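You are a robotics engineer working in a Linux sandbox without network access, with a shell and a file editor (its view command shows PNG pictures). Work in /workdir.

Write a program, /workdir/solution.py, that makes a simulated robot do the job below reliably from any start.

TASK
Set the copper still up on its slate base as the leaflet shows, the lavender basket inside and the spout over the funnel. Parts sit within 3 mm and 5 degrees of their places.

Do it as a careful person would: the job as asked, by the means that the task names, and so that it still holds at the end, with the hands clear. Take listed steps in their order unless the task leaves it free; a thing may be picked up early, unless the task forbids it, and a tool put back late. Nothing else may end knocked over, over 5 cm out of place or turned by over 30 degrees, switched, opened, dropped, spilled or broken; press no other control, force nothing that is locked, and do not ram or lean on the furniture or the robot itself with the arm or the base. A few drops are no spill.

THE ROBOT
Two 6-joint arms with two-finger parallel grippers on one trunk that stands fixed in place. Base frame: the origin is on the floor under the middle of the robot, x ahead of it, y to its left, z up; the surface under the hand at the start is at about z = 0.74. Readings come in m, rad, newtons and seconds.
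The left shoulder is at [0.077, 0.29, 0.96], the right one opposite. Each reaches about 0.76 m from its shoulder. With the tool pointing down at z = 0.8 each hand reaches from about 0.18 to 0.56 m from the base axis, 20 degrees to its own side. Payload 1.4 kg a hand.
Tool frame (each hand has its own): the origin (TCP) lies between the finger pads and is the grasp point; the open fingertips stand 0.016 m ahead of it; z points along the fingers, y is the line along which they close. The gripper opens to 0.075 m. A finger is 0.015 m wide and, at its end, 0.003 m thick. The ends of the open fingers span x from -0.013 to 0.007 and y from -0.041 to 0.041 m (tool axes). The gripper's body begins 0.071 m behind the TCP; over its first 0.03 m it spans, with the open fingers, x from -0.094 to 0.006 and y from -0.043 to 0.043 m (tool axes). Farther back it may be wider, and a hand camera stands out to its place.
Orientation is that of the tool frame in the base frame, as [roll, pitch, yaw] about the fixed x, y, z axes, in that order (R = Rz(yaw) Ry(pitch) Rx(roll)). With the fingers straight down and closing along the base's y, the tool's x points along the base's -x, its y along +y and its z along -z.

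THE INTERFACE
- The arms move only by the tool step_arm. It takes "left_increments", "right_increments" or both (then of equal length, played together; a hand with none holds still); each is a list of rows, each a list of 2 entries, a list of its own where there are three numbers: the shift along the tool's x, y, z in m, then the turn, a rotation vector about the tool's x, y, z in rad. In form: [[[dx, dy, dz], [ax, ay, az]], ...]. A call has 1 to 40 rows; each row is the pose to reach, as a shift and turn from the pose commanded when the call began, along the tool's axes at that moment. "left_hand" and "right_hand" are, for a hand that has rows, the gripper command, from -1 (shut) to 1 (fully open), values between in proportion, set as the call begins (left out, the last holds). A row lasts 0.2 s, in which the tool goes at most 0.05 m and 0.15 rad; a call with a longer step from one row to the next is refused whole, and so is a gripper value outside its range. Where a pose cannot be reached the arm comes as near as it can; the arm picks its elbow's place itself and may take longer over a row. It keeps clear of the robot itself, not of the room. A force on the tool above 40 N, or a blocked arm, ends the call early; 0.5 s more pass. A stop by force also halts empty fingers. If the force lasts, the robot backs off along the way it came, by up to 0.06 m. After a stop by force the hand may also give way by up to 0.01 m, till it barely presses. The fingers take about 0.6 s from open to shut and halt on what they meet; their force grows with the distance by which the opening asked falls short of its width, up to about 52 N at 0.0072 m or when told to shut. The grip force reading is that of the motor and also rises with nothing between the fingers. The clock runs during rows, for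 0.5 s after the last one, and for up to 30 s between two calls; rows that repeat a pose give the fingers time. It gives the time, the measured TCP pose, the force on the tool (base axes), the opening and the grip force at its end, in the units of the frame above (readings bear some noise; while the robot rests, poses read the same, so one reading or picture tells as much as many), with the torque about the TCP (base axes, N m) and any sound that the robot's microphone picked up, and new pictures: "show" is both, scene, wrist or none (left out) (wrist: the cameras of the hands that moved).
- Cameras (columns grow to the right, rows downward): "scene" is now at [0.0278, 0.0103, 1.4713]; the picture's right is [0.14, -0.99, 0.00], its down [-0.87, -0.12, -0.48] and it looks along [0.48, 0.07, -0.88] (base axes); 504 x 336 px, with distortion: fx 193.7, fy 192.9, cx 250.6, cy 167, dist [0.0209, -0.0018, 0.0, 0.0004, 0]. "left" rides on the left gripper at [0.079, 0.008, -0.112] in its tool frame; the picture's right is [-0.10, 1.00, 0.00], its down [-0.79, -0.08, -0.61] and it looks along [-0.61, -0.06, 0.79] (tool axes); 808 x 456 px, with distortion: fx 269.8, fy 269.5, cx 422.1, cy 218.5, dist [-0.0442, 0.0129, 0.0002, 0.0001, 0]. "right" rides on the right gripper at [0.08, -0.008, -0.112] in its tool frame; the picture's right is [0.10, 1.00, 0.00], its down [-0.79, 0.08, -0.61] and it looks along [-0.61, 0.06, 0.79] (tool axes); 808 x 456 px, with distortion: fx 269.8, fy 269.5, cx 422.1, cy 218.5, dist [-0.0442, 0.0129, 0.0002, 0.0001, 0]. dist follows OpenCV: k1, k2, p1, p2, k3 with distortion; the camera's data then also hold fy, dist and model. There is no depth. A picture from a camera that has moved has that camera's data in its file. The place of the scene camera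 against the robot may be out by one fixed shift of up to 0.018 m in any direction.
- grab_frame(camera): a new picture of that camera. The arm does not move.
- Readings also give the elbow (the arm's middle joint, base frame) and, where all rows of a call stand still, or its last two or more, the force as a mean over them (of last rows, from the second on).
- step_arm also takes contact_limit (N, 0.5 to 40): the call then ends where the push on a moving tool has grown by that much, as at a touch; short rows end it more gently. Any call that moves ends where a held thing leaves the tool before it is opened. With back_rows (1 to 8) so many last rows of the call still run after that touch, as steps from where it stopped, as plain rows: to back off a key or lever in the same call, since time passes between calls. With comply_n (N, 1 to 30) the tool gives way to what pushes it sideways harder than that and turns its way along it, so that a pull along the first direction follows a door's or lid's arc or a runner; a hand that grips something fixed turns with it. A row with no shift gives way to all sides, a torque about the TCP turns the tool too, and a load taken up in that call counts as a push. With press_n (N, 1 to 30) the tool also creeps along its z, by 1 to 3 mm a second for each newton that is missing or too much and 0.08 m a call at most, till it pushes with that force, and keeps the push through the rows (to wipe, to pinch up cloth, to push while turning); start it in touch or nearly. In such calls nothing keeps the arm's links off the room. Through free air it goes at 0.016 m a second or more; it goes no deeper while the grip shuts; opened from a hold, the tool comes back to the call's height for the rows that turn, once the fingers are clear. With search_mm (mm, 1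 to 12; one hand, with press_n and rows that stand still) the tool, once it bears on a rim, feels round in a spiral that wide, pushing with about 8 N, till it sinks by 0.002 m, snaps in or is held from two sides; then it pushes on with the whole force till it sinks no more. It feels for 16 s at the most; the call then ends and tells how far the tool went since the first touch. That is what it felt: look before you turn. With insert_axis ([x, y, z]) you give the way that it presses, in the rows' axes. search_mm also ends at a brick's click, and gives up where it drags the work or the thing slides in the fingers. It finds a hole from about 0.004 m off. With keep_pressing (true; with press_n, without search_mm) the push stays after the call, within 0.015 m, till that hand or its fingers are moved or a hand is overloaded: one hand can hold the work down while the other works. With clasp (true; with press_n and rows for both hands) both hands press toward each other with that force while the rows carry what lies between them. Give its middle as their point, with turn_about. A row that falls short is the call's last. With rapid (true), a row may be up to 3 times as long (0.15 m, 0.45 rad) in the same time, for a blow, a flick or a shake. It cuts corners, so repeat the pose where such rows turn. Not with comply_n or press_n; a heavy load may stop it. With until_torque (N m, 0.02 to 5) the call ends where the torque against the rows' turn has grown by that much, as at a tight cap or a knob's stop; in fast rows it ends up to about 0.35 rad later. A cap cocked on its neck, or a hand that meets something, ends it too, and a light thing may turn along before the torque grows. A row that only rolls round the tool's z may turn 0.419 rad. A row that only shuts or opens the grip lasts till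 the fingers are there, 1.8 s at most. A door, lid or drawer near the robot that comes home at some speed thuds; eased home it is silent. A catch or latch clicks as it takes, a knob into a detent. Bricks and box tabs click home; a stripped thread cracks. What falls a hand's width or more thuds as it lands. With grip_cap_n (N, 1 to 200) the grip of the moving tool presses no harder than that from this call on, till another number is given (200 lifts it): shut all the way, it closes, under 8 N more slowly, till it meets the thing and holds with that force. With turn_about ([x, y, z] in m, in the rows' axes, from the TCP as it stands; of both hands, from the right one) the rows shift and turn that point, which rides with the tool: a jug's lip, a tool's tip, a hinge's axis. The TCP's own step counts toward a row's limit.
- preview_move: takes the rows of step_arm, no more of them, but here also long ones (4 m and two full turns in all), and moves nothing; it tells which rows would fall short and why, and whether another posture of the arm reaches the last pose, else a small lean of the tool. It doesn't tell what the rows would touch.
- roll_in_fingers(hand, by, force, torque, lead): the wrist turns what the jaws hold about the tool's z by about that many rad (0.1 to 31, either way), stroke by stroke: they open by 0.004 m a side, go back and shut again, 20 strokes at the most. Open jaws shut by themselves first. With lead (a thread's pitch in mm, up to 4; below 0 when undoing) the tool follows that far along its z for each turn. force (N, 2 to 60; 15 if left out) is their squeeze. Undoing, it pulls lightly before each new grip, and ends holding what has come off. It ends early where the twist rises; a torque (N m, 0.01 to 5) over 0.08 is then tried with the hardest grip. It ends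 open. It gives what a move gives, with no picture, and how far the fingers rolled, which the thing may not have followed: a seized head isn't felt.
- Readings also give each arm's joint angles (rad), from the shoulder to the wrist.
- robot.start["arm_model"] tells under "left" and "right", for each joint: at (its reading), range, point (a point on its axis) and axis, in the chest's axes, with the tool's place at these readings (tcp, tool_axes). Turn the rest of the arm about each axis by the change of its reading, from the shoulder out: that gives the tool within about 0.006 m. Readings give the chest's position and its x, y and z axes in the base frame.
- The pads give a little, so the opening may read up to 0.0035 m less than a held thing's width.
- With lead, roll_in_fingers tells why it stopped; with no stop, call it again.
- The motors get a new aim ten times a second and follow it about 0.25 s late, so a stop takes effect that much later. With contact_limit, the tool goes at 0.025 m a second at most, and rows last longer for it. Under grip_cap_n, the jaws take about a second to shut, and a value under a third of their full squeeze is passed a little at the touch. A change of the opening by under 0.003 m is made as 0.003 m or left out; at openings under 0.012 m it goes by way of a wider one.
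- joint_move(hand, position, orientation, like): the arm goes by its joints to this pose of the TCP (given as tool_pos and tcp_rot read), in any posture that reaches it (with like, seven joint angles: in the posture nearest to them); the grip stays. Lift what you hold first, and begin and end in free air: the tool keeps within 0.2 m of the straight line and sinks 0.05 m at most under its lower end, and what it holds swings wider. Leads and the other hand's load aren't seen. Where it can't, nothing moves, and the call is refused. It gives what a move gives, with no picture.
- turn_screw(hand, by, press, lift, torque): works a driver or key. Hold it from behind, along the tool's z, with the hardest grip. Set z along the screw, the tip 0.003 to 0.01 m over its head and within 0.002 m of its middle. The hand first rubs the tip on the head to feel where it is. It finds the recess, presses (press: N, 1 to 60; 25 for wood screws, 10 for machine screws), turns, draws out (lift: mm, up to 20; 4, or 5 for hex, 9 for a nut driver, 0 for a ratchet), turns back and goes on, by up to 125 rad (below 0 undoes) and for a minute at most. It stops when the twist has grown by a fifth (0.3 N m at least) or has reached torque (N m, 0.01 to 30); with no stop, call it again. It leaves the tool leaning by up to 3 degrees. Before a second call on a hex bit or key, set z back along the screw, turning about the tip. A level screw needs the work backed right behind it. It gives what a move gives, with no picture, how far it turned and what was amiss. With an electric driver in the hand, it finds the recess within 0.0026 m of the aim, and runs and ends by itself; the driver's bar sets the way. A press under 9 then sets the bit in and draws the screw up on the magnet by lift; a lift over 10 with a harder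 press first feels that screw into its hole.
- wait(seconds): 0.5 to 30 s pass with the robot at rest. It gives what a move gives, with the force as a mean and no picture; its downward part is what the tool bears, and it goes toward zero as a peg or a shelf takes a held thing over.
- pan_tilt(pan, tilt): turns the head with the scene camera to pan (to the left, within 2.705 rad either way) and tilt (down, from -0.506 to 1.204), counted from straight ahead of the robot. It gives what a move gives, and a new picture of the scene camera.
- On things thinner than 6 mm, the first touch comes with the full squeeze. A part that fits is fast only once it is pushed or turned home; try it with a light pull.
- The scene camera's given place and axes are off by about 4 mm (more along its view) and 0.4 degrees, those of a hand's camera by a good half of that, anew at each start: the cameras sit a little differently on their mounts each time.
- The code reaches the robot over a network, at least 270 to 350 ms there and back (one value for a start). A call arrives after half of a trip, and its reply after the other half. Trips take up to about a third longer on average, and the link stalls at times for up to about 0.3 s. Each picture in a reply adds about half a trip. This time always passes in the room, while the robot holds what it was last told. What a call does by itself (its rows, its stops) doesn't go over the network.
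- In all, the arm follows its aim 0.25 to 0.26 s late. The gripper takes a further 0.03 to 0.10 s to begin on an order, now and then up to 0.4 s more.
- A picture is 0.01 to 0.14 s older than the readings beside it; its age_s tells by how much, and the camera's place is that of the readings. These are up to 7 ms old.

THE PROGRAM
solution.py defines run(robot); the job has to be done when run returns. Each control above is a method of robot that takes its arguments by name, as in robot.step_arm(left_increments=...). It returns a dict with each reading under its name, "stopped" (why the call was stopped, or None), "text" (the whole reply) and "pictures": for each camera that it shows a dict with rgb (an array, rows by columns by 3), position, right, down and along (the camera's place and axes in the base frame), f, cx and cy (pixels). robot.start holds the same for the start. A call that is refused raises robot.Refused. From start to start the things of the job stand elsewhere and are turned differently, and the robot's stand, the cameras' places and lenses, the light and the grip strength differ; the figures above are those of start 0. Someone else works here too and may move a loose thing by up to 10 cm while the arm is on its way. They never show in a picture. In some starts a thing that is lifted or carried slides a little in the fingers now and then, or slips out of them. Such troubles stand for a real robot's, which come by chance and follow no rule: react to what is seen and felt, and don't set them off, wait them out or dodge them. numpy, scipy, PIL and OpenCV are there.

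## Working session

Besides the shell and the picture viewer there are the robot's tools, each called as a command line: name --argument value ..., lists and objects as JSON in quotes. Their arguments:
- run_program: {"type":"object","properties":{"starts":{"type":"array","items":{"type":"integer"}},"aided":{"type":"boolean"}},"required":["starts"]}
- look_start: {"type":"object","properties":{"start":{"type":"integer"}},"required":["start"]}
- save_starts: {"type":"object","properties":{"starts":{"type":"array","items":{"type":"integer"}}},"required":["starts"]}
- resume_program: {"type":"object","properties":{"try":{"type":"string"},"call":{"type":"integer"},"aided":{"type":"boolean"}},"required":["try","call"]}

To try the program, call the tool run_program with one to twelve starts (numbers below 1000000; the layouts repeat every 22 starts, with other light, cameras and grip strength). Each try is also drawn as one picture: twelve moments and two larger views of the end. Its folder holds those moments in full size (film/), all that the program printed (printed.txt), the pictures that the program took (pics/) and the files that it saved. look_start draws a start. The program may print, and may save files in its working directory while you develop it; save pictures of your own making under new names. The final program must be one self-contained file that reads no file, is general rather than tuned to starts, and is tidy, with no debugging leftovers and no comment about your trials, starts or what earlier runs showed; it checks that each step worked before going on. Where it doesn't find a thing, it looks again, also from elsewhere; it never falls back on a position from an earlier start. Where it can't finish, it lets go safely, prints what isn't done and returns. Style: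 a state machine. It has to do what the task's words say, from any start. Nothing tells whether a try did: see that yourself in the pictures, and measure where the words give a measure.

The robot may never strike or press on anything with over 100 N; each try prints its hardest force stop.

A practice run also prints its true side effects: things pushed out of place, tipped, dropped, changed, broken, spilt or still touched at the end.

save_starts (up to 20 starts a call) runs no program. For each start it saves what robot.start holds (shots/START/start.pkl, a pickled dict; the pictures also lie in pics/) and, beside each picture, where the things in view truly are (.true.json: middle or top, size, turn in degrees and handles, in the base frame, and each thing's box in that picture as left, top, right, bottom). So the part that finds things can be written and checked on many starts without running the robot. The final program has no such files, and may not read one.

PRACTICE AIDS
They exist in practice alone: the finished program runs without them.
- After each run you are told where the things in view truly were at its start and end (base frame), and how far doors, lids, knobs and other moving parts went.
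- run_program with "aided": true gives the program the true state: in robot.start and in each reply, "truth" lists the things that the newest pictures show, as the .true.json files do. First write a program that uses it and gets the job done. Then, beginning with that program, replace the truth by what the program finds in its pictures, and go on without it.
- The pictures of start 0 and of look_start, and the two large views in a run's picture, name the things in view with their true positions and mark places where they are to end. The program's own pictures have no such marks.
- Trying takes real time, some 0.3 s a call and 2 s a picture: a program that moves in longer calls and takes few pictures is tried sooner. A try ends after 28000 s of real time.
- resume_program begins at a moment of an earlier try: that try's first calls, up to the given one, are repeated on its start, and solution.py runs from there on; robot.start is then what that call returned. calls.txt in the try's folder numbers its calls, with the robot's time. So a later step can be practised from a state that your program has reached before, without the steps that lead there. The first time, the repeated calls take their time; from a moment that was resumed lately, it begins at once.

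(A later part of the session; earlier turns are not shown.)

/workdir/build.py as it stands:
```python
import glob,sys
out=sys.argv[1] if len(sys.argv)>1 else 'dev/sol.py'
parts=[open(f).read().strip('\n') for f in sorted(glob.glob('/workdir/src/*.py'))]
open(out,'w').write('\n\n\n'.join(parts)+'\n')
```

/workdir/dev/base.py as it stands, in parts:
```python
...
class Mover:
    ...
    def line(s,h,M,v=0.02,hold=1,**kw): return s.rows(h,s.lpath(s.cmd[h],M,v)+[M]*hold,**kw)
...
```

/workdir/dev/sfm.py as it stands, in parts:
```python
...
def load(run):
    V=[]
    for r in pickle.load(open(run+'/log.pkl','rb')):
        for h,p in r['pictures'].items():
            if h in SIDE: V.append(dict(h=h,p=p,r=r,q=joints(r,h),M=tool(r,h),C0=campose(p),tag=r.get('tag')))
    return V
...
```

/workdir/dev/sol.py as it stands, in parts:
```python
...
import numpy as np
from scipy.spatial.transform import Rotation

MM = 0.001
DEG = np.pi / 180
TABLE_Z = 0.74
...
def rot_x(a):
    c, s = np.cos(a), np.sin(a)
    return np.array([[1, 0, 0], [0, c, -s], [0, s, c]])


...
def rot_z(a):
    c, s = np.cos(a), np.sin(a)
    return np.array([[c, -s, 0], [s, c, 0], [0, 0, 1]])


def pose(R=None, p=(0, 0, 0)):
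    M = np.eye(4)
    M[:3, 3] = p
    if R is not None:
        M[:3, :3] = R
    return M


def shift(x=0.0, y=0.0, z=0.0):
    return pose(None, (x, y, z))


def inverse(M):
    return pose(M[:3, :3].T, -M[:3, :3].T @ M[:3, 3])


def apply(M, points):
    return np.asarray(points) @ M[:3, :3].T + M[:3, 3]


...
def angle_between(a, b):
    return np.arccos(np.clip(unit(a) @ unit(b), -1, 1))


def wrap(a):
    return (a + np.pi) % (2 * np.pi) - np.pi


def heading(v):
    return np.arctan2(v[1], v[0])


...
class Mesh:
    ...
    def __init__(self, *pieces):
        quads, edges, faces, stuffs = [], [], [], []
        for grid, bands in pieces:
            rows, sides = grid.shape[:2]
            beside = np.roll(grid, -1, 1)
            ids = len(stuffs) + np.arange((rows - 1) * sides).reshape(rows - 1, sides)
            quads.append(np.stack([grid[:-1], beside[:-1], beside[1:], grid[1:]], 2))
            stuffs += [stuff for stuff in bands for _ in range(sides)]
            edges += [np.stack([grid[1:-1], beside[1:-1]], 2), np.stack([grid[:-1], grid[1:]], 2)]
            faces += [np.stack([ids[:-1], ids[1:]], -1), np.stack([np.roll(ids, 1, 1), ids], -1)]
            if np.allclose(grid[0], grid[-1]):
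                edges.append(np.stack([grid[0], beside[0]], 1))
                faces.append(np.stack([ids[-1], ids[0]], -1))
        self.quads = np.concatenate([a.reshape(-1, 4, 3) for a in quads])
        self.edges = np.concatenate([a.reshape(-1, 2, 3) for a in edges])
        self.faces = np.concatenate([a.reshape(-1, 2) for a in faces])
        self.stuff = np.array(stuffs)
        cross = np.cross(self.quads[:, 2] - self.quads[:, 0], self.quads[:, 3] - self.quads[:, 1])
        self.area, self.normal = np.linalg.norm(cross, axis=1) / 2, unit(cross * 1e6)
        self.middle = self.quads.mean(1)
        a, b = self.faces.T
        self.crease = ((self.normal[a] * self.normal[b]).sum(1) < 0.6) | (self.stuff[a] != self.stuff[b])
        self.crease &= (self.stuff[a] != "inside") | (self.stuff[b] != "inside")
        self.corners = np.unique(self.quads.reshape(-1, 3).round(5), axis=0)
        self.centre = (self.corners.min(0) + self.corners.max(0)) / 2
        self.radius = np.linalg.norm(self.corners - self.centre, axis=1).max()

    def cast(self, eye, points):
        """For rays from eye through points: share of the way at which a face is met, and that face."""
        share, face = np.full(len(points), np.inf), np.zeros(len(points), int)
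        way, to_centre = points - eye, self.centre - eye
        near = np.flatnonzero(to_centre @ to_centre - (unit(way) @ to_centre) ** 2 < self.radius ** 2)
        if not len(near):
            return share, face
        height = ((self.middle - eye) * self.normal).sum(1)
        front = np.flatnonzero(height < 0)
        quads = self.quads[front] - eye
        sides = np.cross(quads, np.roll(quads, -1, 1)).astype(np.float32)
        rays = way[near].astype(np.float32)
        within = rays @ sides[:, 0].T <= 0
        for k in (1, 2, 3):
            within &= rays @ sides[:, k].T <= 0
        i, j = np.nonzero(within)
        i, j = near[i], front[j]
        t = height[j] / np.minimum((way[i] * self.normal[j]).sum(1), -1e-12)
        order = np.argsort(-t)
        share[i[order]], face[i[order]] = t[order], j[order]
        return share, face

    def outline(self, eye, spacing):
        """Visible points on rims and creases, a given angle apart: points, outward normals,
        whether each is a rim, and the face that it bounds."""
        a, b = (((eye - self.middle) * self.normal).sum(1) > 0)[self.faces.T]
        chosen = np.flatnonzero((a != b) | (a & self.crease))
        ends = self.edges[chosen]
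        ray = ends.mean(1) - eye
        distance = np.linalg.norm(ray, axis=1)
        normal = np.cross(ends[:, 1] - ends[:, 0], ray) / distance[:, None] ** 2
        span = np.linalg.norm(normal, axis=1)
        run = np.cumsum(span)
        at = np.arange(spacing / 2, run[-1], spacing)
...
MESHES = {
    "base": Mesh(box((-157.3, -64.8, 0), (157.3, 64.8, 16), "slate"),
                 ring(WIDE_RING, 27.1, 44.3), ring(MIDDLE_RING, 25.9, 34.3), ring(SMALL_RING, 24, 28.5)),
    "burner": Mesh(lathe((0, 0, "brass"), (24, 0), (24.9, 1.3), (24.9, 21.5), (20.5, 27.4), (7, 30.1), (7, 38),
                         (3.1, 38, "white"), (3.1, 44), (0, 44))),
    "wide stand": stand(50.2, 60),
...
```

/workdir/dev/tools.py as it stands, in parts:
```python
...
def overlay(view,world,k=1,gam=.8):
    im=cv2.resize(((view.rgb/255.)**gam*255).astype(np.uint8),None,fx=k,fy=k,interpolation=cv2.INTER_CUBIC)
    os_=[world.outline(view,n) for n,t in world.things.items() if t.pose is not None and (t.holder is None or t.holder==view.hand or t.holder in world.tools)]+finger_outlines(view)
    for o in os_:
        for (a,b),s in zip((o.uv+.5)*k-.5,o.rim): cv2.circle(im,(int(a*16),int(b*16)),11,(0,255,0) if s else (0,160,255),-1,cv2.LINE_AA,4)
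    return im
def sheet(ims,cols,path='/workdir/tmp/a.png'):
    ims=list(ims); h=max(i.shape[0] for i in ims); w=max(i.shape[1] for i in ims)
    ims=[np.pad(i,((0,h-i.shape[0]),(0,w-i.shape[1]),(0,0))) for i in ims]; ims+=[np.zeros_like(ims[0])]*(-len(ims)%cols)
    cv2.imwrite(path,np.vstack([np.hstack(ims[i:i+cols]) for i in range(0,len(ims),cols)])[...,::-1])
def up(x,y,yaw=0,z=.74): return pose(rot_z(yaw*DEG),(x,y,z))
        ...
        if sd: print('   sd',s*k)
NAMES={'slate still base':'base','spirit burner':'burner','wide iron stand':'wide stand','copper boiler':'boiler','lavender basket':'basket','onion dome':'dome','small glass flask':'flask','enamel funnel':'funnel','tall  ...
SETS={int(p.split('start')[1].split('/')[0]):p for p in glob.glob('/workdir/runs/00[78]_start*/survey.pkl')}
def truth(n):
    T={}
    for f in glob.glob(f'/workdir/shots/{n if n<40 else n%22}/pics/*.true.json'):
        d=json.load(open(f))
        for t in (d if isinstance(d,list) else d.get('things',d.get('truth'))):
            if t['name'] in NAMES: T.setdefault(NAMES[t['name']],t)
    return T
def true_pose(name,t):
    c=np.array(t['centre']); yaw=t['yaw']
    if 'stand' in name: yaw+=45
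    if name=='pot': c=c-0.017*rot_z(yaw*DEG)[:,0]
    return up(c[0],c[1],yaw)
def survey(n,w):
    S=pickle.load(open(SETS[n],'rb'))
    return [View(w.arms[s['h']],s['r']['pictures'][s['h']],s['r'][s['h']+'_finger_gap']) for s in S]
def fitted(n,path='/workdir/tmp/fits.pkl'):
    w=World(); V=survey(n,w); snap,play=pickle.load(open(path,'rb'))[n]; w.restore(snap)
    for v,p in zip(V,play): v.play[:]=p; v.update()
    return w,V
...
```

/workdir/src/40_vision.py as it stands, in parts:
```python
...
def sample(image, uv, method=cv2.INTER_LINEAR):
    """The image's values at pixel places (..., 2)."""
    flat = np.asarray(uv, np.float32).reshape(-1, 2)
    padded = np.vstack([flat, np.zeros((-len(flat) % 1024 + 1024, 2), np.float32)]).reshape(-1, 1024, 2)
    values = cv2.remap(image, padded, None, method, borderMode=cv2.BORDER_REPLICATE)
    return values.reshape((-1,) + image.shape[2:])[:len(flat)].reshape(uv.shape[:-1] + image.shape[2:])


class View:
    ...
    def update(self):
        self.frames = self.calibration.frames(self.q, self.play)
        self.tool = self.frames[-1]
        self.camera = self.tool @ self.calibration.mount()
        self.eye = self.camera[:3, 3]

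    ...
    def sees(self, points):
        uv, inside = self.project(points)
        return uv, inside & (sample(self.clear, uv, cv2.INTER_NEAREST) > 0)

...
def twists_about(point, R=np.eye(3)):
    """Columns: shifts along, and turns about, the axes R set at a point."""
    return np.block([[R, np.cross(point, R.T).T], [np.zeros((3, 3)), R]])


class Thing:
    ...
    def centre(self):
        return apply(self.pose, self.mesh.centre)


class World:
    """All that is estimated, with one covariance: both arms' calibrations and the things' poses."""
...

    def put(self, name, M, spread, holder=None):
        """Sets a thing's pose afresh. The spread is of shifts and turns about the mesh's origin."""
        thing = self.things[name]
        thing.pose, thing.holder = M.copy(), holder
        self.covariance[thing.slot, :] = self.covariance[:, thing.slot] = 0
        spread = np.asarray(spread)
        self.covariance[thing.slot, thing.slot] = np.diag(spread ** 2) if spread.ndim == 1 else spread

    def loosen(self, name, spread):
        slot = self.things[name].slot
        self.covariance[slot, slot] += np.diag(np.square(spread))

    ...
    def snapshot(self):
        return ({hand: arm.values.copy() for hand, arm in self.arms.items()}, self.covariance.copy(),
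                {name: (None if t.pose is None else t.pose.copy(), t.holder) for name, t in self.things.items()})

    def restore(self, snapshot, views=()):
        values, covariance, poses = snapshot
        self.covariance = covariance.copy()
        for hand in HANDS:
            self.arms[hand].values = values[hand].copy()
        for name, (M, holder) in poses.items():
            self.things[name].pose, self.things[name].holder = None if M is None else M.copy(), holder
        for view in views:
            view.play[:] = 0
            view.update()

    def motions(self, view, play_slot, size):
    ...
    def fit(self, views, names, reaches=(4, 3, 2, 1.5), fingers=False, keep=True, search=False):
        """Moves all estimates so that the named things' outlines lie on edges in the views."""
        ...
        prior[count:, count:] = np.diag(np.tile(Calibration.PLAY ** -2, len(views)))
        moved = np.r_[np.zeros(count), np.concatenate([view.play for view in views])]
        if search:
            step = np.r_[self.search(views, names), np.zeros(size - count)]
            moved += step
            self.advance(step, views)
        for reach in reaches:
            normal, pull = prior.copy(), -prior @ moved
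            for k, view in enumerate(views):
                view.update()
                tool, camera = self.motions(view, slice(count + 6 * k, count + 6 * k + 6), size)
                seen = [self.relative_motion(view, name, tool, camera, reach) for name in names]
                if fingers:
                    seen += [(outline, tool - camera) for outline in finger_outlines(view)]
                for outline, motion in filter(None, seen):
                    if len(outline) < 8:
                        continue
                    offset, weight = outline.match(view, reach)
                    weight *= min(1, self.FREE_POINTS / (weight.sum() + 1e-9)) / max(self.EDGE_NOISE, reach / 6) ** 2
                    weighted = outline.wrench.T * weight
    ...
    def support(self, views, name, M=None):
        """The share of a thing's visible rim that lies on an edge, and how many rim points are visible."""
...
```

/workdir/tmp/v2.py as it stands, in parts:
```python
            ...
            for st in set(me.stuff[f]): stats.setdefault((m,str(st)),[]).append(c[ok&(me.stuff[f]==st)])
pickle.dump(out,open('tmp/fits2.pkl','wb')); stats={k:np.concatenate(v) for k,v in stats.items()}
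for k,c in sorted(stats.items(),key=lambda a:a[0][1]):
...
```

View /workdir/tmp/a.png

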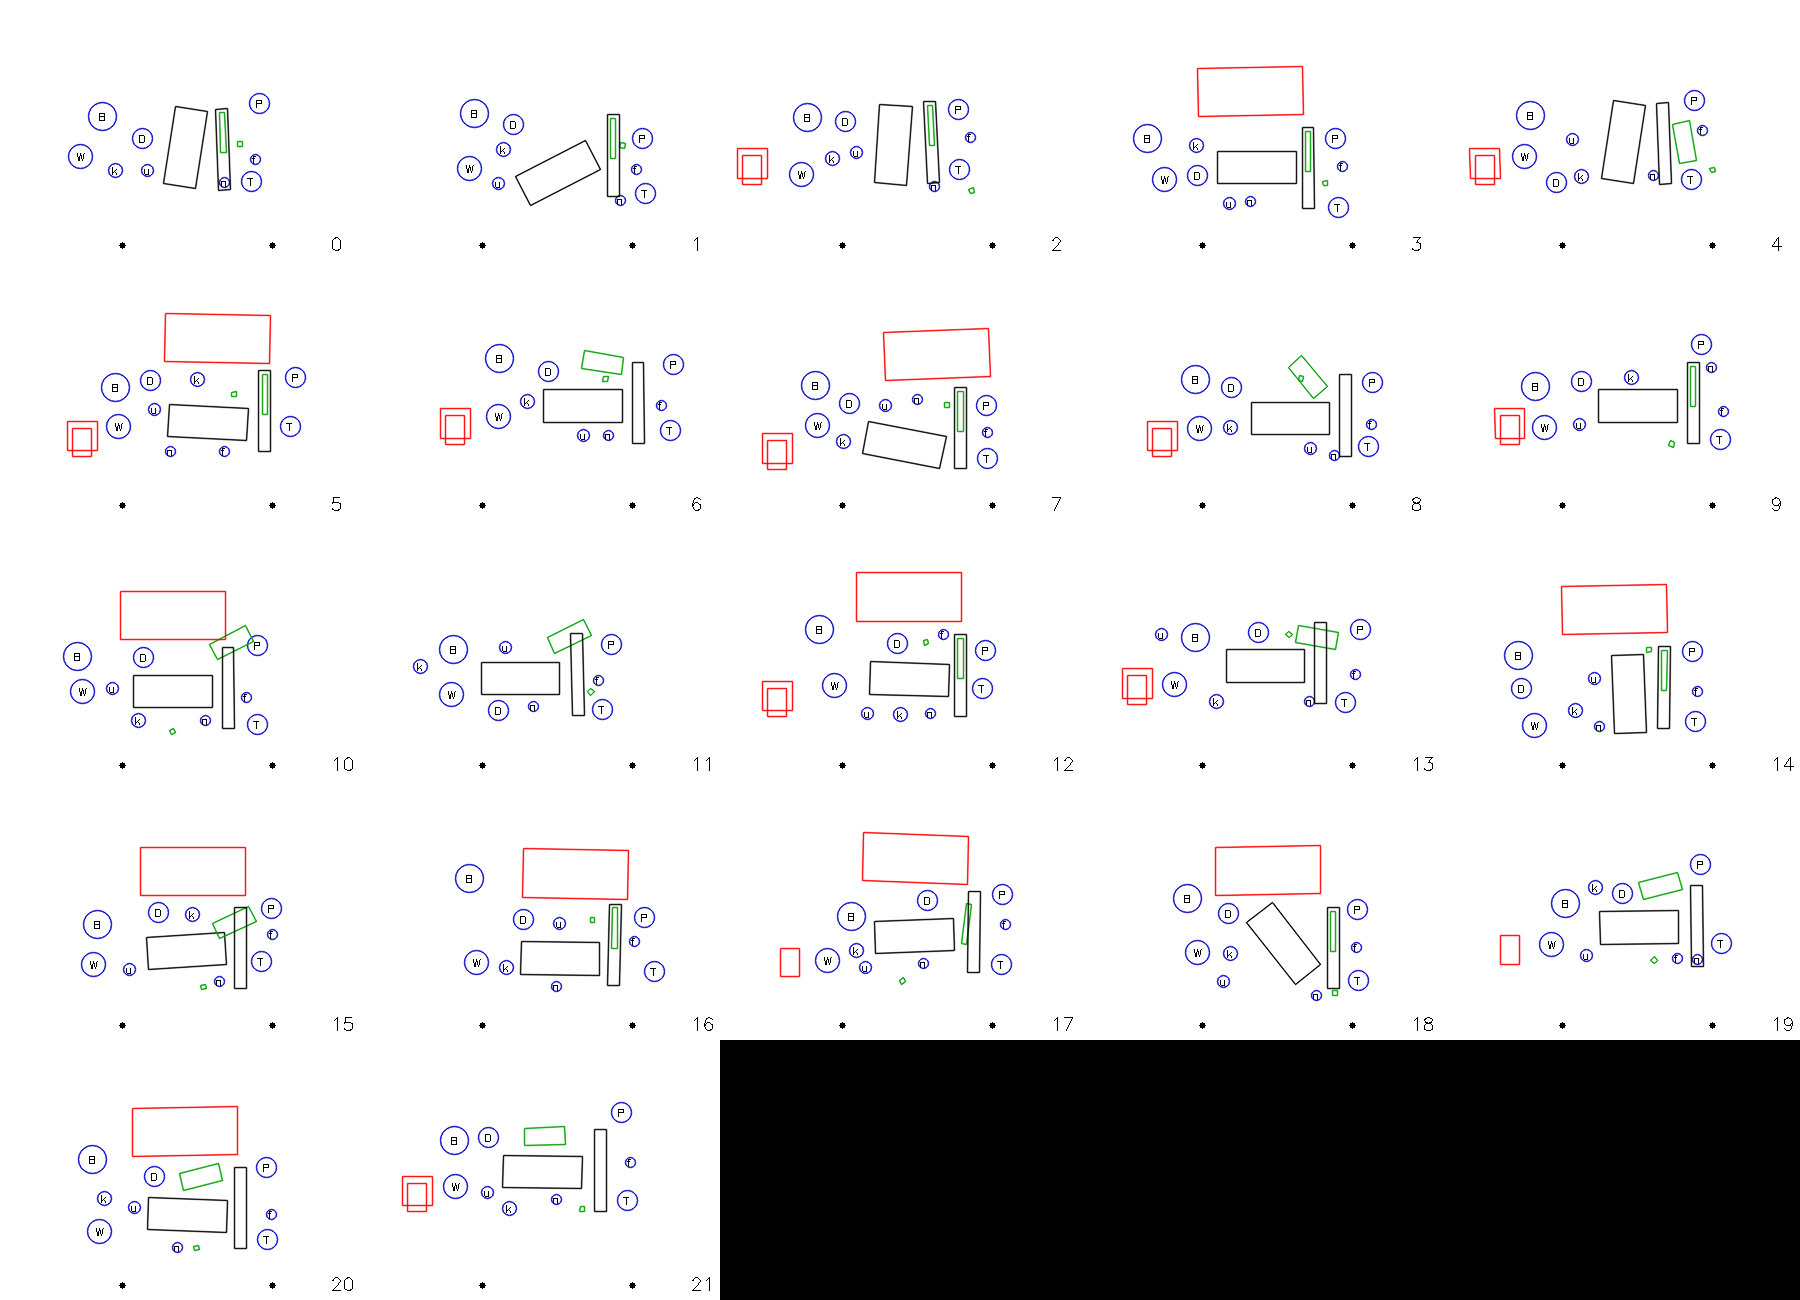

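```bash
cd /workdir && python - <<'E'
s=open('src/20_mesh.py').read()
s=s.replace('''        self.radius = np.linalg.norm(self.corners - self.centre, axis=1).max()
''','''        self.radius = np.linalg.norm(self.corners - self.centre, axis=1).max()
        self.mass_centre = self.area @ self.middle / self.area.sum()
        self.field = None

    def surface(self, spacing):
        """Points all over the faces, about so far apart."""
        sides = np.linalg.norm(self.quads - np.roll(self.quads, -1, 1), axis=2)
        counts = np.ceil(np.maximum(sides[:, :2], sides[:, 2:]) / spacing).astype(int) + 1
        points = []
        for m, n in np.unique(counts, axis=0):
            a, b, c, d = self.quads[(counts == (m, n)).all(1)].transpose(1, 0, 2)
            u, v = np.linspace(0, 1, m)[:, None, None, None], np.linspace(0, 1, n)[:, None, None]
            points.append(((a + u * (b - a)) * (1 - v) + (d + u * (c - d)) * v).reshape(-1, 3))
        points = np.concatenate(points)
        return points[np.unique(np.round(points / spacing), axis=0, return_index=True)[1]]

    def distance(self, points):
        """How far points of the mesh's frame are from its faces."""
        if self.field is None:
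            self.cell = max(1.2 * MM, self.radius / 55)
            self.low = self.corners.min(0) - 18 * self.cell
            free = np.ones(np.ceil((self.corners.max(0) - self.low) / self.cell).astype(int) + 19, bool)
            free[tuple(np.round((self.surface(0.7 * self.cell) - self.low) / self.cell).astype(int).T)] = False
            self.field = np.float32(ndimage.distance_transform_edt(free) * self.cell)
        at = (points - self.low) / self.cell
        within = np.clip(at, 0, np.array(self.field.shape) - 1)
        near = self.field[tuple(np.moveaxis((within + 0.5).astype(int), -1, 0))]
        return np.sqrt(near ** 2 + (((at - within) * self.cell) ** 2).sum(-1))

    def tops(self, M, xy):
        """Seen from above at the pose M: the height at each place (nan beside the mesh), and the stuff there."""
        eye, points = M[:3, 3] + 20 * Z, np.column_stack([xy, np.full(len(xy), M[2, 3])])
        share, face = self.cast(apply(inverse(M), eye), apply(inverse(M), points))
        return np.where(np.isfinite(share), eye[2] - 20 * share, np.nan), self.stuff[face]
''')
open('src/20_mesh.py','w').write(s)
s=open('src/00_head.py').read()
s=s.replace('from scipy.spatial','from scipy import ndimage\nfrom scipy.spatial')
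open('src/00_head.py','w').write(s)
E
cat > src/50_find.py <<'E'
# ---------------------------------------------------------------- finding things

TONES = {  # brightness, redness and blueness against the table: their means and spreads
    "copper": ((-0.7, 0.46, -0.32), (0.7, 0.15, 0.27)), "brass": ((-0.65, 0.19, -0.6), (0.7, 0.11, 0.24)),
    "iron": ((-1.4, 0, 0.1), (0.42, 0.12, 0.17)), "slate": ((-0.52, -0.1, 0.16), (0.28, 0.055, 0.075)),
    "glass": ((-0.42, -0.29, 0.42), (0.35, 0.14, 0.15)), "lavender": ((-0.5, 0.13, 0.66), (0.4, 0.09, 0.18)),
    "white": ((-0.08, -0.03, 0.14), (0.38, 0.06, 0.065)), "navy": ((-0.45, -0.07, 0.3), (0.3, 0.09, 0.12)),
    "oak": ((-0.3, 0.13, -0.17), (0.45, 0.055, 0.075)), "paper": ((-0.5, -0.1, 0.2), (0.5, 0.08, 0.09))}
TONED_LIKE = {"steel": "white", "cork": "oak"}
FIXTURES = ("base", "block", "leaflet", "feeder")
ROUND = ("burner", "boiler", "basket", "dome", "flask", "funnel", "thermometer")
TABLE_AREA = ((0.1, -0.58), (0.88, 0.74))


def likeness(tones, stuff):
    mean, spread = np.float32(TONES[TONED_LIKE.get(stuff, stuff)])
    return np.exp(-0.5 * np.square((tones - mean) / spread) @ np.ones(3, np.float32))


def lying(mesh, R, height=TABLE_Z):
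    """The mesh turned by R, its centre over the origin and its lowest point at a height."""
    return pose(R, (*-(R @ mesh.centre)[:2], height - (mesh.corners @ R[2]).min()))


def resting_rolls(name):
    """The rolls about its x axis at which a thing can rest, the likeliest first."""
    if name in FIXTURES:
        return [0.0]
    if name == "pipe":
        return list(np.array([0, 91, -91, 60, -60, 30, -30]) * DEG)
    mesh, rolls = MESHES[name], np.arange(-180, 180) * DEG
    height = -((mesh.corners - mesh.mass_centre)[:, 1:] @ (np.sin(rolls), np.cos(rolls))).min(0)
    stable = rolls[(height == ndimage.minimum_filter1d(height, 11, mode="wrap")) & ((rolls >= 0) | (rolls == -np.pi))]
    stable = list(stable) + [-roll for roll in stable if name == "pot" and roll > 0]
    return sorted(stable, key=abs)[name == "thermometer":]


class Volume:
    """For each stuff and each point of a grid over the table: the share of the views that show it there."""

    CELL, LEVEL, LEVELS = 4 * MM, 9 * MM, 11

    def __init__(self, views, area=TABLE_AREA):
        (x0, y0), (x1, y1) = area
        self.origin = np.array([x0, y0, TABLE_Z + 3 * MM])
        self.shape = (self.LEVELS, int((x1 - x0) / self.CELL), int((y1 - y0) / self.CELL))
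        level, row, column = np.indices(self.shape).reshape(3, -1)
        points = np.float32(self.origin + np.column_stack([row * self.CELL, column * self.CELL, level * self.LEVEL]))
        shares, total = np.zeros((len(TONES), len(points)), np.float32), np.full(len(points), 0.3, np.float32)
        for view in views:
            uv, seen = view.sees(points)
            seen = np.flatnonzero(seen)
            weight = np.minimum(0.3 ** 2 / np.square(points[seen] - np.float32(view.eye)).sum(1), 1)
            tones = sample(view.tones, uv[seen])
            total[seen] += weight
            for share, stuff in zip(shares, TONES):
                share[seen] += weight * likeness(tones, stuff)
        self.shares = dict(zip(TONES, (shares / total).reshape((-1,) + self.shape)))
        self.places = points[:self.shape[1] * self.shape[2], :2]

    def erase(self, mesh, M):
        """Clears the room that a known thing takes up."""
        near = np.flatnonzero(np.linalg.norm(self.places - apply(M, mesh.centre)[:2], axis=1) < mesh.radius)
        top = mesh.tops(M, self.places[near])[0]
        for level in range(self.LEVELS):
            for share in self.shares.values():
                share[level].ravel()[near[top > self.origin[2] + (level - 0.3) * self.LEVEL]] = 0

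    def probes(self, mesh, M):
        """Points in a thing's top faces and on the table beside it, each with a stuff and a weight."""
        step = np.clip(mesh.radius / 22, 1.5 * MM, 7 * MM)
        count = int(mesh.radius / step) + 9
        xy = step * (np.indices((2 * count + 1,) * 2).reshape(2, -1).T - count)
        top, stuff = mesh.tops(M, xy)
        away = ndimage.distance_transform_edt(np.isnan(top).reshape(2 * count + 1, -1)).ravel() * step
        stuff = np.array([TONED_LIKE.get(s, s) for s in stuff])
        usable = (top < self.origin[2] + self.LEVELS * self.LEVEL) & np.isin(stuff, list(TONES))
        kinds, counts = np.unique(stuff[usable], return_counts=True)
        random, probes = np.random.default_rng(0), []
        for kind, weight in zip(kinds, np.sqrt(counts) / np.sqrt(counts).sum()):
            inner = random.permutation(np.flatnonzero(usable & (stuff == kind)))[:int(70 * weight) + 3]
            outer = random.permutation(np.flatnonzero((away > 7 * MM) & (away < 7 * MM + 3 * step)))[:int(40 * weight) + 3]
            probes += [(xy[k], top[k] - 3 * MM, kind, weight / len(inner)) for k in inner]
            probes += [(xy[k], np.nanmin(top), kind, -0.7 * weight / len(outer)) for k in outer]
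        return probes

    def peaks(self, mesh, M, yaws, count):
        """The places where a thing, resting as M and turned to one of the yaws, best matches the colours."""
        pad, probes = int(mesh.radius / self.CELL) + 14, self.probes(mesh, M)
        padded = {stuff: np.pad(self.shares[stuff], ((0, 0), (pad, pad), (pad, pad))) for stuff in {p[2] for p in probes}}
        scores = np.zeros((len(yaws),) + self.shape[1:], np.float32)
        for score, yaw in zip(scores, yaws):
            R = rot_z(yaw)[:2, :2] / self.CELL
            for xy, z, stuff, weight in probes:
                i, j = np.round(R @ xy).astype(int) + pad
                level = min(max(round((z - self.origin[2]) / self.LEVEL), 0), self.LEVELS - 1)
                score += np.float32(weight) * padded[stuff][level, i:i + self.shape[1], j:j + self.shape[2]]
        found = []
        for _ in range(count):
            k, i, j = np.unravel_index(scores.argmax(), scores.shape)
            found.append((scores[k, i, j], pose(rot_z(yaws[k]), (*self.origin[:2] + (i * self.CELL, j * self.CELL), 0)) @ M))
            scores[np.abs(wrap(yaws - yaws[k])) < 35 * DEG, max(i - 4, 0):i + 5, max(j - 4, 0):j + 5] = -1
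        return found


def candidates(volume, name, rolls, heights=(TABLE_Z,)):
    mesh, found = MESHES[name], []
    for roll, height in itertools.product(rolls, heights):
        standing = abs(np.sin(roll)) < 0.01
        span = 1 if standing and name in ROUND else 90 if standing and "stand" in name else 360
        yaws = np.arange(0, span, 6 if mesh.radius > 0.08 else 15) * DEG
        found += volume.peaks(mesh, lying(mesh, rot_x(roll), height), yaws, 4)
    return [M for _, M in sorted(found, key=lambda entry: -entry[0])]


def best_views(views, mesh, M, count):
    """The views that show most of a thing, and from nearest by."""
    points = apply(M, mesh.corners[::len(mesh.corners) // 40 + 1])
    worth = [view.sees(points)[1].mean() ** 2 / np.linalg.norm(view.eye - points.mean(0)) for view in views]
    return [views[k] for k in np.argsort(worth)[::-1][:count] if worth[k] > 0.1]


def colour_match(world, views, name):
    """How well the pixels just within a thing's rim have the tones of its stuffs."""
    values = []
    for view in views:
        outline = world.outline(view, name)
        tones = sample(view.tones, outline.uv - 1.7 * outline.normal)
        for stuff in set(outline.stuff) & (set(TONES) | set(TONED_LIKE)):
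            values += list(likeness(tones[outline.rim & (outline.stuff == stuff)], stuff))
    return np.mean(values) if values else 0.0


def settle(world, name):
    """Sets a thing down at its fitted pose, firmly if it rests on the table in one of its usual ways."""
    mesh, M = MESHES[name], world.things[name].pose
    tilt, low = angle_between(M[:3, 2], Z), apply(M, mesh.corners)[:, 2].min() - TABLE_Z
    if name in FIXTURES or (tilt < 4 * DEG and abs(low) < 3 * MM and name != "pipe"):
        M = pose(rot_z(heading(M[:3, 0])), (*M[:2, 3], TABLE_Z))
        world.put(name, M, [3 * MM, 3 * MM, 0.3 * MM, 0.1 * DEG, 0.1 * DEG, 4 * DEG])
    else:
        world.put(name, M, [3 * MM] * 3 + [4 * DEG] * 3)


def locate(world, views, name, poses):
    """Tries poses for a thing against the views, and keeps the best one if it is good enough."""
    mesh, before, best = MESHES[name], world.snapshot(), (0.0, None)
    plays = [view.play.copy() for view in views]
    spread = [5 * MM, 5 * MM, 0.3 * MM, 0.1 * DEG, 0.1 * DEG, 4 * DEG] if name in FIXTURES else \
        [3.5 * MM, 3.5 * MM, 3 * MM, 6 * DEG, 6 * DEG, (4 if mesh.radius > 0.08 else 12) * DEG]
    if name == "leaflet":
        spread[:2] = 15 * MM, 15 * MM
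    for tried, M in enumerate(poses):
        chosen = best_views(views, mesh, M, 5)
        if not chosen:
            continue
        world.put(name, M, spread, about=mesh.centre)
        world.fit(chosen, [name], (3, 2), search=True)
        share, count = world.support(chosen, name)
        merit = share * min(1, count / 40) + 0.5 * colour_match(world, chosen, name)
        LOG.append((name, tried, round(share, 2), round(merit, 2), world.things[name].centre().round(3)))
        if merit > best[0]:
            best = merit, world.things[name].pose
        world.restore(before, views, plays)
        if best[0] > 1.05 and tried >= 2:
            break
    if best[0] < 0.8:
        return False
    world.things[name].pose, world.things[name].holder = best[1], None
    settle(world, name)
    world.fit(best_views(views, mesh, best[1], 8), [name], (3, 2, 1.5))
    return True


def locate_base(world, views):
    """Finds the base in pictures of arms that are not yet calibrated, and calibrates them on it."""
    mesh, before, best = MESHES["base"], world.snapshot(), (0.0, None)
    for M in candidates(Volume(views), "base", [0.0]):
        for M in (M, M @ pose(rot_z(np.pi))):
            world.put("base", M, [10 * MM, 10 * MM, 0.3 * MM, 0.1 * DEG, 0.1 * DEG, 3.5 * DEG])
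            chosen = best_views(views, mesh, M, 4)
            merit = sum(align(world, view, ["base"], 0.7) for view in chosen) / 4
            LOG.append(("base", round(merit, 2)))
            if merit > best[0]:
                best = merit, world.snapshot(), [view.play.copy() for view in views], chosen
            world.restore(before, views)
        if best[0] > 0.8:
            break
    if best[0] < 0.4:
        return False
    world.restore(best[1], views, best[2])
    left = [view for view in best_views(views, mesh, world.things["base"].pose, len(views)) if view not in best[3]]
    for _ in range(2):
        left = [view for view in left if not align(world, view, ["base"], 0.7)]
    return True


def align(world, view, names, least):
    """Fits one view to known things. Gives the share of their rims on edges, or 0 and no change below the least."""
    before = world.snapshot()
    world.fit([view], names, search=True)
    shares, counts = np.transpose([world.support([view], name) for name in names])
    share = shares @ counts / max(counts.sum(), 40)
    if share < least:
        world.restore(before, [view])
    return share if share >= least else 0.0


LOG = []
E
python - <<'E'
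s=open('/workdir/src/40_vision.py').read()
a=s.index('    def put('); b=s.index('    def loosen')
s=s[:a]+'''    def put(self, name, M, spread, holder=None, about=(0, 0, 0)):
        """Sets a thing's pose afresh. The spread is of shifts, and of turns about a point of its mesh."""
        thing = self.things[name]
        thing.pose, thing.holder = M.copy(), holder
        self.covariance[thing.slot, :] = self.covariance[:, thing.slot] = 0
        ways = twists_about(M[:3, :3] @ about) * spread
        self.covariance[thing.slot, thing.slot] = ways @ ways.T

'''+s[b:]
s=s.replace('''    def restore(self, snapshot, views=()):''','''    def restore(self, snapshot, views=(), plays=None):''')
s=s.replace('''        for view in views:
            view.play[:] = 0
            view.update()
''','''        for k, view in enumerate(views):
            view.play[:] = plays[k] if plays else 0
            view.update()
''')
open('/workdir/src/40_vision.py','w').write(s)
E
python build.py
cat > tmp/find.py <<'E'
from tools import *
import sol
ORDER=['block','leaflet','feeder','boiler','pot','dome','pipe','wide stand','tall stand','burner','basket','flask','thermometer','funnel']
if len(sys.argv)==2: print({m:np.degrees(resting_rolls(m)).round() for m in ORDER})
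for n in map(int,sys.argv[1:]):
    w=World(); V=survey(n,w); T=truth(n); t0=time.time(); LOG.clear()
    ok=locate_base(w,V); t1=time.time(); off=w.things['base'].pose[:3,3]-true_pose('base',T['base'])[:3,3]
    print(n,ok,'%.1fs'%(t1-t0),[l[1] for l in LOG],off*1000,'dyaw %.1f'%np.degrees(wrap(heading(w.things['base'].pose[:3,0])-T['base']['yaw']*DEG)))
    vol=Volume(V); vol.erase(MESHES['base'],w.things['base'].pose); line=[]
    for m in ORDER:
        LOG.clear(); t=time.time(); R=resting_rolls(m)
        if m not in('pipe','funnel','thermometer'): R=R[:1]
        ok=locate(w,V,m,candidates(vol,m,R)[:10])
        if ok: vol.erase(MESHES[m],w.things[m].pose)
        c=w.things[m].centre() if ok else np.zeros(3)
        far=[l[3] for l in LOG if np.linalg.norm(l[4]-c)>.01]; k=max(LOG,key=lambda l:l[3]) if LOG else (0,0,0,0)
        e=np.linalg.norm(c-off-T[m]['centre'])*1000 if m in T else -1
        line.append('%s%s#%d %.2f/%.2f e%.0f %.0fs'%(m[:4],'' if ok else ' MISSING',k[1],k[3],max(far+[0]),e,time.time()-t))
    print('   ',*line,sep=' | '); print('    total %.0f'%(time.time()-t0))
    if len(sys.argv)==2: sheet([cv2.resize(overlay(v,w),None,fx=.6,fy=.6,interpolation=cv2.INTER_AREA) for v in V],4)
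E
./py tmp/find.py 13
```

```text
{'block': array([0.]), 'leaflet': array([0.]), 'feeder': array([0.]), 'boiler': array([   0.,  125., -180.]), 'pot': array([   0.,   90.,  -90.,  140., -140., -180.]), 'dome': array([   0.,   77.,  124., -180.]), 'pipe': array([  0.,  91., -91.,  60., -60.,  30., -30.]), 'wide stand': array([   0.,   90., -180.]), 'tall stand': array([   0.,   90., -180.]), 'burner': array([   0.,   90.,  136., -180.]), 'basket': array([   0.,   82.,  135., -180.]), 'flask': array([   0.,   90.,  113., -180.]), 'thermometer': array([  95., -180.]), 'funnel': array([   0.,   59., -180.])}
13 True 3.9s [np.float64(0.91), 0.0] [-3.56 -2.57  0.07] dyaw 0.0
    | bloc#1 0.97/0.72 e1 1s | leaf MISSING#1 0.41/0.41 e-1 1s | feed MISSING#1 0.32/0.32 e1030 0s | boil#0 1.19/0.49 e4 0s | pot#1 1.02/0.93 e2 1s | dome#0 1.25/0.51 e3 0s | pipe#0 1.00/0.56 e1 3s | wide#1 0.98/0.37 e2 1s | tall#0 1.16/0.37 e2 0s | burn#0 1.24/0.00 e4 0s | bask#0 1.11/0.00 e2 0s | flas#0 1.12/0.45 e2 0s | ther#0 1.08/0.63 e3 0s | funn#5 0.85/0.69 e2 1s
    total 15
```

```bash
cd /workdir && (./py tmp/find.py 0 2 4 6 8 11 > tmp/o1.txt & ./py tmp/find.py 15 17 19 21 31 > tmp/o2.txt; wait); cat tmp/o1.txt tmp/o2.txt | sed 's/np.float64//g; s/ [0-9]s//g'
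cat > tmp/v.py <<'E'
from tools import *
ims=[]
for n,ks in ((17,(0,7,5,12)),(31,(0,1,7,5)),(8,(0,1,7,12))):
    w,V=fitted(n,'tmp/fits2.pkl'); T=truth(n); off=w.things['base'].pose[:3,3]-true_pose('base',T['base'])[:3,3]
    S=pickle.load(open(SETS[n],'rb'))
    for s in S:
        for t in s['r']['truth']:
            if t['name'] in NAMES: T.setdefault(NAMES[t['name']],t)
    for m in ('leaflet','feeder'):
        if m in T: w.put(m,shift(*off)@true_pose(m,T[m]),[1]*6)
    ims+=[cv2.resize(overlay(V[k],w),None,fx=.6,fy=.6,interpolation=cv2.INTER_AREA) for k in ks]
sheet(ims,4)
E
./py tmp/v.py
```

```text
0 True 5.5s [(0.97), 0.0] [ 8.44 -8.11  0.02] dyaw -2.0
    | bloc#0 0.90/0.66 e4 | leaf MISSING#3 0.37/0.37 e-1 | feed MISSING#0 0.24/0.24 e-1 | boil#0 1.18/0.29 e11 | pot MISSING#0 0.53/0.53 e1041 | dome#1 1.28/0.00 e5 | pipe#0 1.22/0.82 e5 | wide MISSING#0 0.40/0.40 e991 | tall MISSING#1 0.39/0.39 e878 | burn#0 1.28/0.68 e5 | bask#0 1.01/0.32 e8 | flas#0 1.09/0.28 e8 | ther#0 1.11/0.43 e7 | funn MISSING#4 0.59/0.59 e835
    total 22
2 True 5.1s [(0.98), 0.0] [7.87 9.48 0.01] dyaw 1.6
    | bloc#0 0.98/0.81 e3 | leaf MISSING#3 0.47/0.47 e-1 | feed MISSING#1 0.40/0.40 e1099 | boil#0 1.15/0.69 e8 | pot MISSING#1 0.68/0.68 e1006 | dome#0 1.32/0.50 e5 | pipe#0 1.09/0.81 e4 | wide#1 1.19/0.37 e7 | tall MISSING#2 0.36/0.36 e883 | burn#0 1.30/0.00 e3 | bask#0 1.09/0.64 e5 | flas#0 0.96/0.44 e8 | ther#0 1.25/0.66 e8 | funn#0 1.25/0.52 e6
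    total 19
4 True 5.2s [(0.97), 0.0] [-4.32 -4.53  0.07] dyaw -0.1
    | bloc#2 1.13/0.82 e2 | leaf MISSING#2 0.50/0.50 e-1 | feed MISSING#2 0.38/0.38 e1056 | boil#0 1.26/0.82 e5 | pot MISSING#2 0.63/0.63 e1036 | dome#0 1.30/0.42 e4 | pipe#0 1.14/0.77 e3 | wide#0 1.07/0.41 e5 | tall MISSING#1 0.47/0.47 e875 | burn#0 1.34/0.25 e3 | bask#0 1.16/0.54 e3 | flas#0 1.08/0.54 e4 | ther#0 1.03/0.69 e5 | funn#0 1.07/0.68 e3
    total 19
6 True 3.3s [(0.96), 0.0] [17.48  3.74  0.03] dyaw 0.7
    | bloc#1 1.22/0.84 e2 | leaf MISSING#1 0.45/0.45 e-1 | feed MISSING#2 0.34/0.34 e968 | boil MISSING#0 0.52/0.52 e1049 | pot#0 1.03/1.02 e7 | dome#0 1.32/0.35 e3 | pipe#0 1.14/0.74 e3 | wide#0 1.21/0.36 e5 | tall MISSING#0 0.37/0.37 e978 | burn#0 1.20/0.49 e1 | bask#0 1.13/0.00 e3 | flas#0 0.99/0.32 e4 | ther#0 1.10/0.26 e3 | funn#1 1.21/0.55 e1
    total 15
8 True 3.8s [(0.92), 0.0] [3.75 3.62 0.06] dyaw 0.1
    | bloc#1 1.11/0.82 e0 | leaf MISSING#3 0.31/0.31 e-1 | feed MISSING#0 0.37/0.37 e967 | boil#0 1.23/0.42 e2 | pot#0 1.15/1.08 e2 | dome#0 1.17/0.41 e3 | pipe#0 1.14/0.64 e0 | wide#0 1.09/0.37 e1 | tall#0 1.07/0.55 e2 | burn#0 1.23/0.54 e1 | bask#0 1.12/0.00 e1 | flas#0 1.12/0.00 e2 | ther#0 1.23/0.77 e2 | funn#1 0.99/0.67 e1
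    total 16
11 True 3.8s [(0.92), 0.0] [-16.6   -5.94   0.08] dyaw -0.3
    | bloc#1 1.01/0.76 e2 | leaf MISSING#1 0.48/0.48 e-1 | feed MISSING#3 0.29/0.29 e-1 | boil#0 1.23/0.31 e4 | pot MISSING#0 0.76/0.76 e969 | dome#0 1.30/0.55 e2 | pipe#0 0.99/0.51 e5 | wide#0 1.04/0.26 e4 | tall MISSING#3 0.36/0.36 e848 | burn#0 1.15/0.22 e1 | bask#1 1.06/0.00 e5 | flas#0 1.13/0.47 e3 | ther#0 1.05/0.77 e3 | funn#0 1.19/0.62 e1
    total 18
15 True 5.3s [(0.95), 0.0] [-6.31  0.16  0.04] dyaw -0.3
    | bloc#0 1.16/0.00 e3 | leaf MISSING#3 0.36/0.36 e1099 | feed MISSING#1 0.24/0.24 e-1 | boil#0 1.26/0.39 e3 | pot#0 1.09/1.07 e10 | dome#0 1.31/0.00 e2 | pipe#0 1.21/0.72 e3 | wide#0 1.07/0.22 e4 | tall#2 0.93/0.29 e5 | burn#0 1.26/0.42 e2 | bask#0 1.07/0.00 e2 | flas#0 1.12/0.42 e4 | ther#0 1.11/0.72 e2 | funn#1 1.25/0.53 e2
    total 22
17 True 5.4s [(0.96), 0.0] [-10.95   2.1    0.1 ] dyaw 0.1
    | bloc#1 0.99/0.74 e1 | leaf MISSING#2 0.64/0.64 e1129 | feed MISSING#0 0.55/0.55 e-1 | boil#0 1.25/0.37 e3 | pot#2 1.06/1.02 e32 | dome#0 1.24/0.37 e1 | pipe#0 1.22/0.00 e1 | wide#1 1.11/0.42 e2 | tall#0 1.20/0.51 e3 | burn#0 1.27/0.00 e2 | bask#0 1.17/0.00 e1 | flas#0 1.12/0.26 e3 | ther#0 1.07/0.67 e2 | funn#2 1.18/0.59 e1
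    total 16
19 True 3.5s [(0.97), 0.0] [ 2.43 -5.89  0.05] dyaw -0.3
    | bloc#2 1.04/0.80 e3 | leaf MISSING#2 0.41/0.41 e-1 | feed MISSING#3 0.30/0.30 e-1 | boil#0 1.26/0.37 e4 | pot MISSING#1 0.55/0.55 e1085 | dome#0 1.30/0.59 e3 | pipe#0 1.27/0.78 e3 | wide#1 1.08/0.26 e6 | tall#3 1.02/0.41 e4 | burn#0 1.26/0.63 e3 | bask#0 1.08/0.51 e4 | flas#0 1.15/0.00 e3 | ther#0 1.22/0.74 e2 | funn MISSING#6 0.67/0.67 e865
    total 15
21 True 4.3s [(0.96), 0.0] [ -1.07 -10.27   0.05] dyaw -1.3
    | bloc#2 1.17/0.84 e7 | leaf#0 1.10/0.31 e-1 | feed MISSING#2 0.36/0.36 e1047 | boil#0 1.19/0.48 e11 | pot MISSING#2 0.49/0.49 e1118 | dome#0 1.17/0.55 e8 | pipe#0 1.18/0.38 e4 | wide#0 1.08/0.27 e10 | tall MISSING#0 0.38/0.38 e925 | burn#0 1.26/0.00 e7 | bask#0 1.12/0.00 e6 | flas#0 1.05/0.00 e9 | ther#0 1.10/0.78 e6 | funn MISSING#5 0.59/0.59 e856
    total 16
31 True 3.5s [(0.95), 0.0] [-0.26 -7.2   0.06] dyaw -0.8
    | bloc#0 0.93/0.67 e3 | leaf MISSING#2 0.39/0.39 e-1 | feed MISSING#1 0.37/0.37 e1003 | boil#0 1.25/0.49 e8 | pot MISSING#1 0.70/0.70 e1087 | dome#0 1.15/0.56 e4 | pipe#0 1.24/0.82 e3 | wide#1 1.11/0.41 e6 | tall#2 1.03/0.43 e5 | burn#0 1.28/0.64 e5 | bask#1 1.02/0.33 e2 | flas#0 1.14/0.00 e5 | ther#0 1.14/0.68 e3 | funn MISSING#9 0.61/0.61 e1018
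    total 14
```

View /workdir/tmp/a.png

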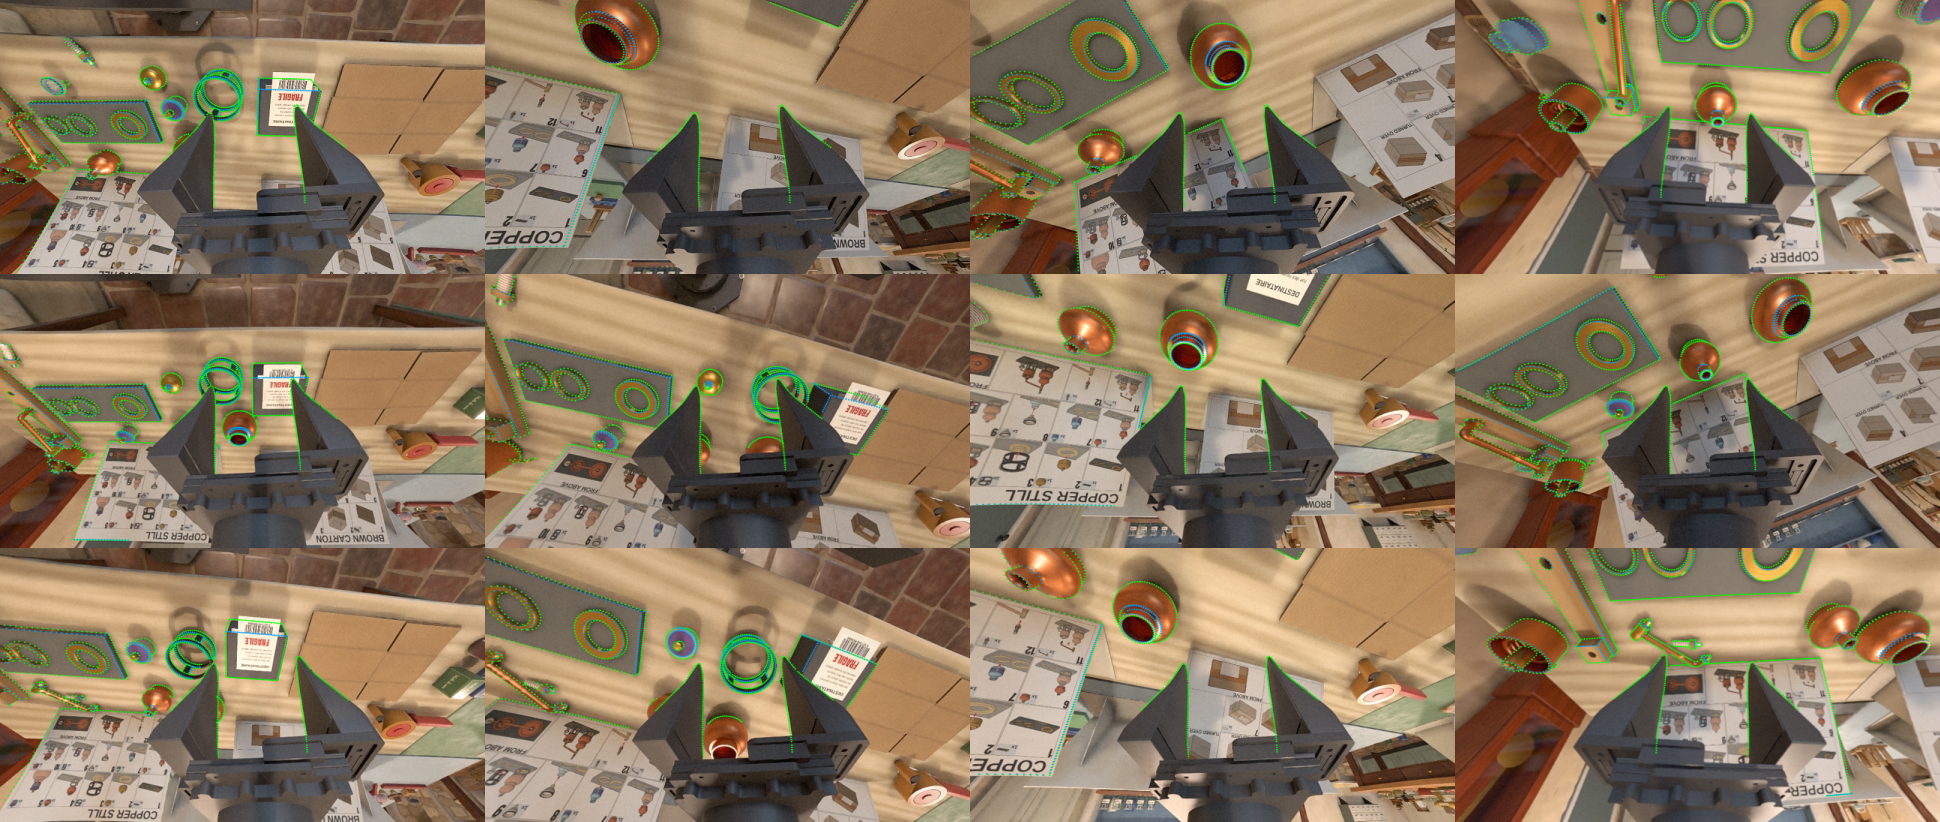

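```bash
cd /workdir && sed -i 's/"paper": ((-0.5, -0.1, 0.2), (0.5, 0.08, 0.09))}/"paper": ((-0.5, -0.1, 0.2), (0.5, 0.08, 0.09)),\n    "table": ((-0.15, 0.01, 0.0), (0.45, 0.05, 0.055))}/' src/50_find.py && python build.py && cat > tmp/v.py <<'E'
from tools import *
ims=[]
for n in (0,21,31,6):
    w,V=fitted(n,'tmp/fits2.pkl'); vol=Volume(V)
    for st,l in (('table',0),('copper',5),('iron',9),('white',2),('navy',3),('paper',3)):
        a=(np.clip(vol.shares[st][l][::-1,::-1],0,1)*255).astype(np.uint8); a=np.dstack([a]*3).copy(); cv2.putText(a,st,(2,12),0,.4,(255,255,0)); ims.append(a)
sheet(ims,6)
E
./py tmp/v.py
```

```text
(no output)
```

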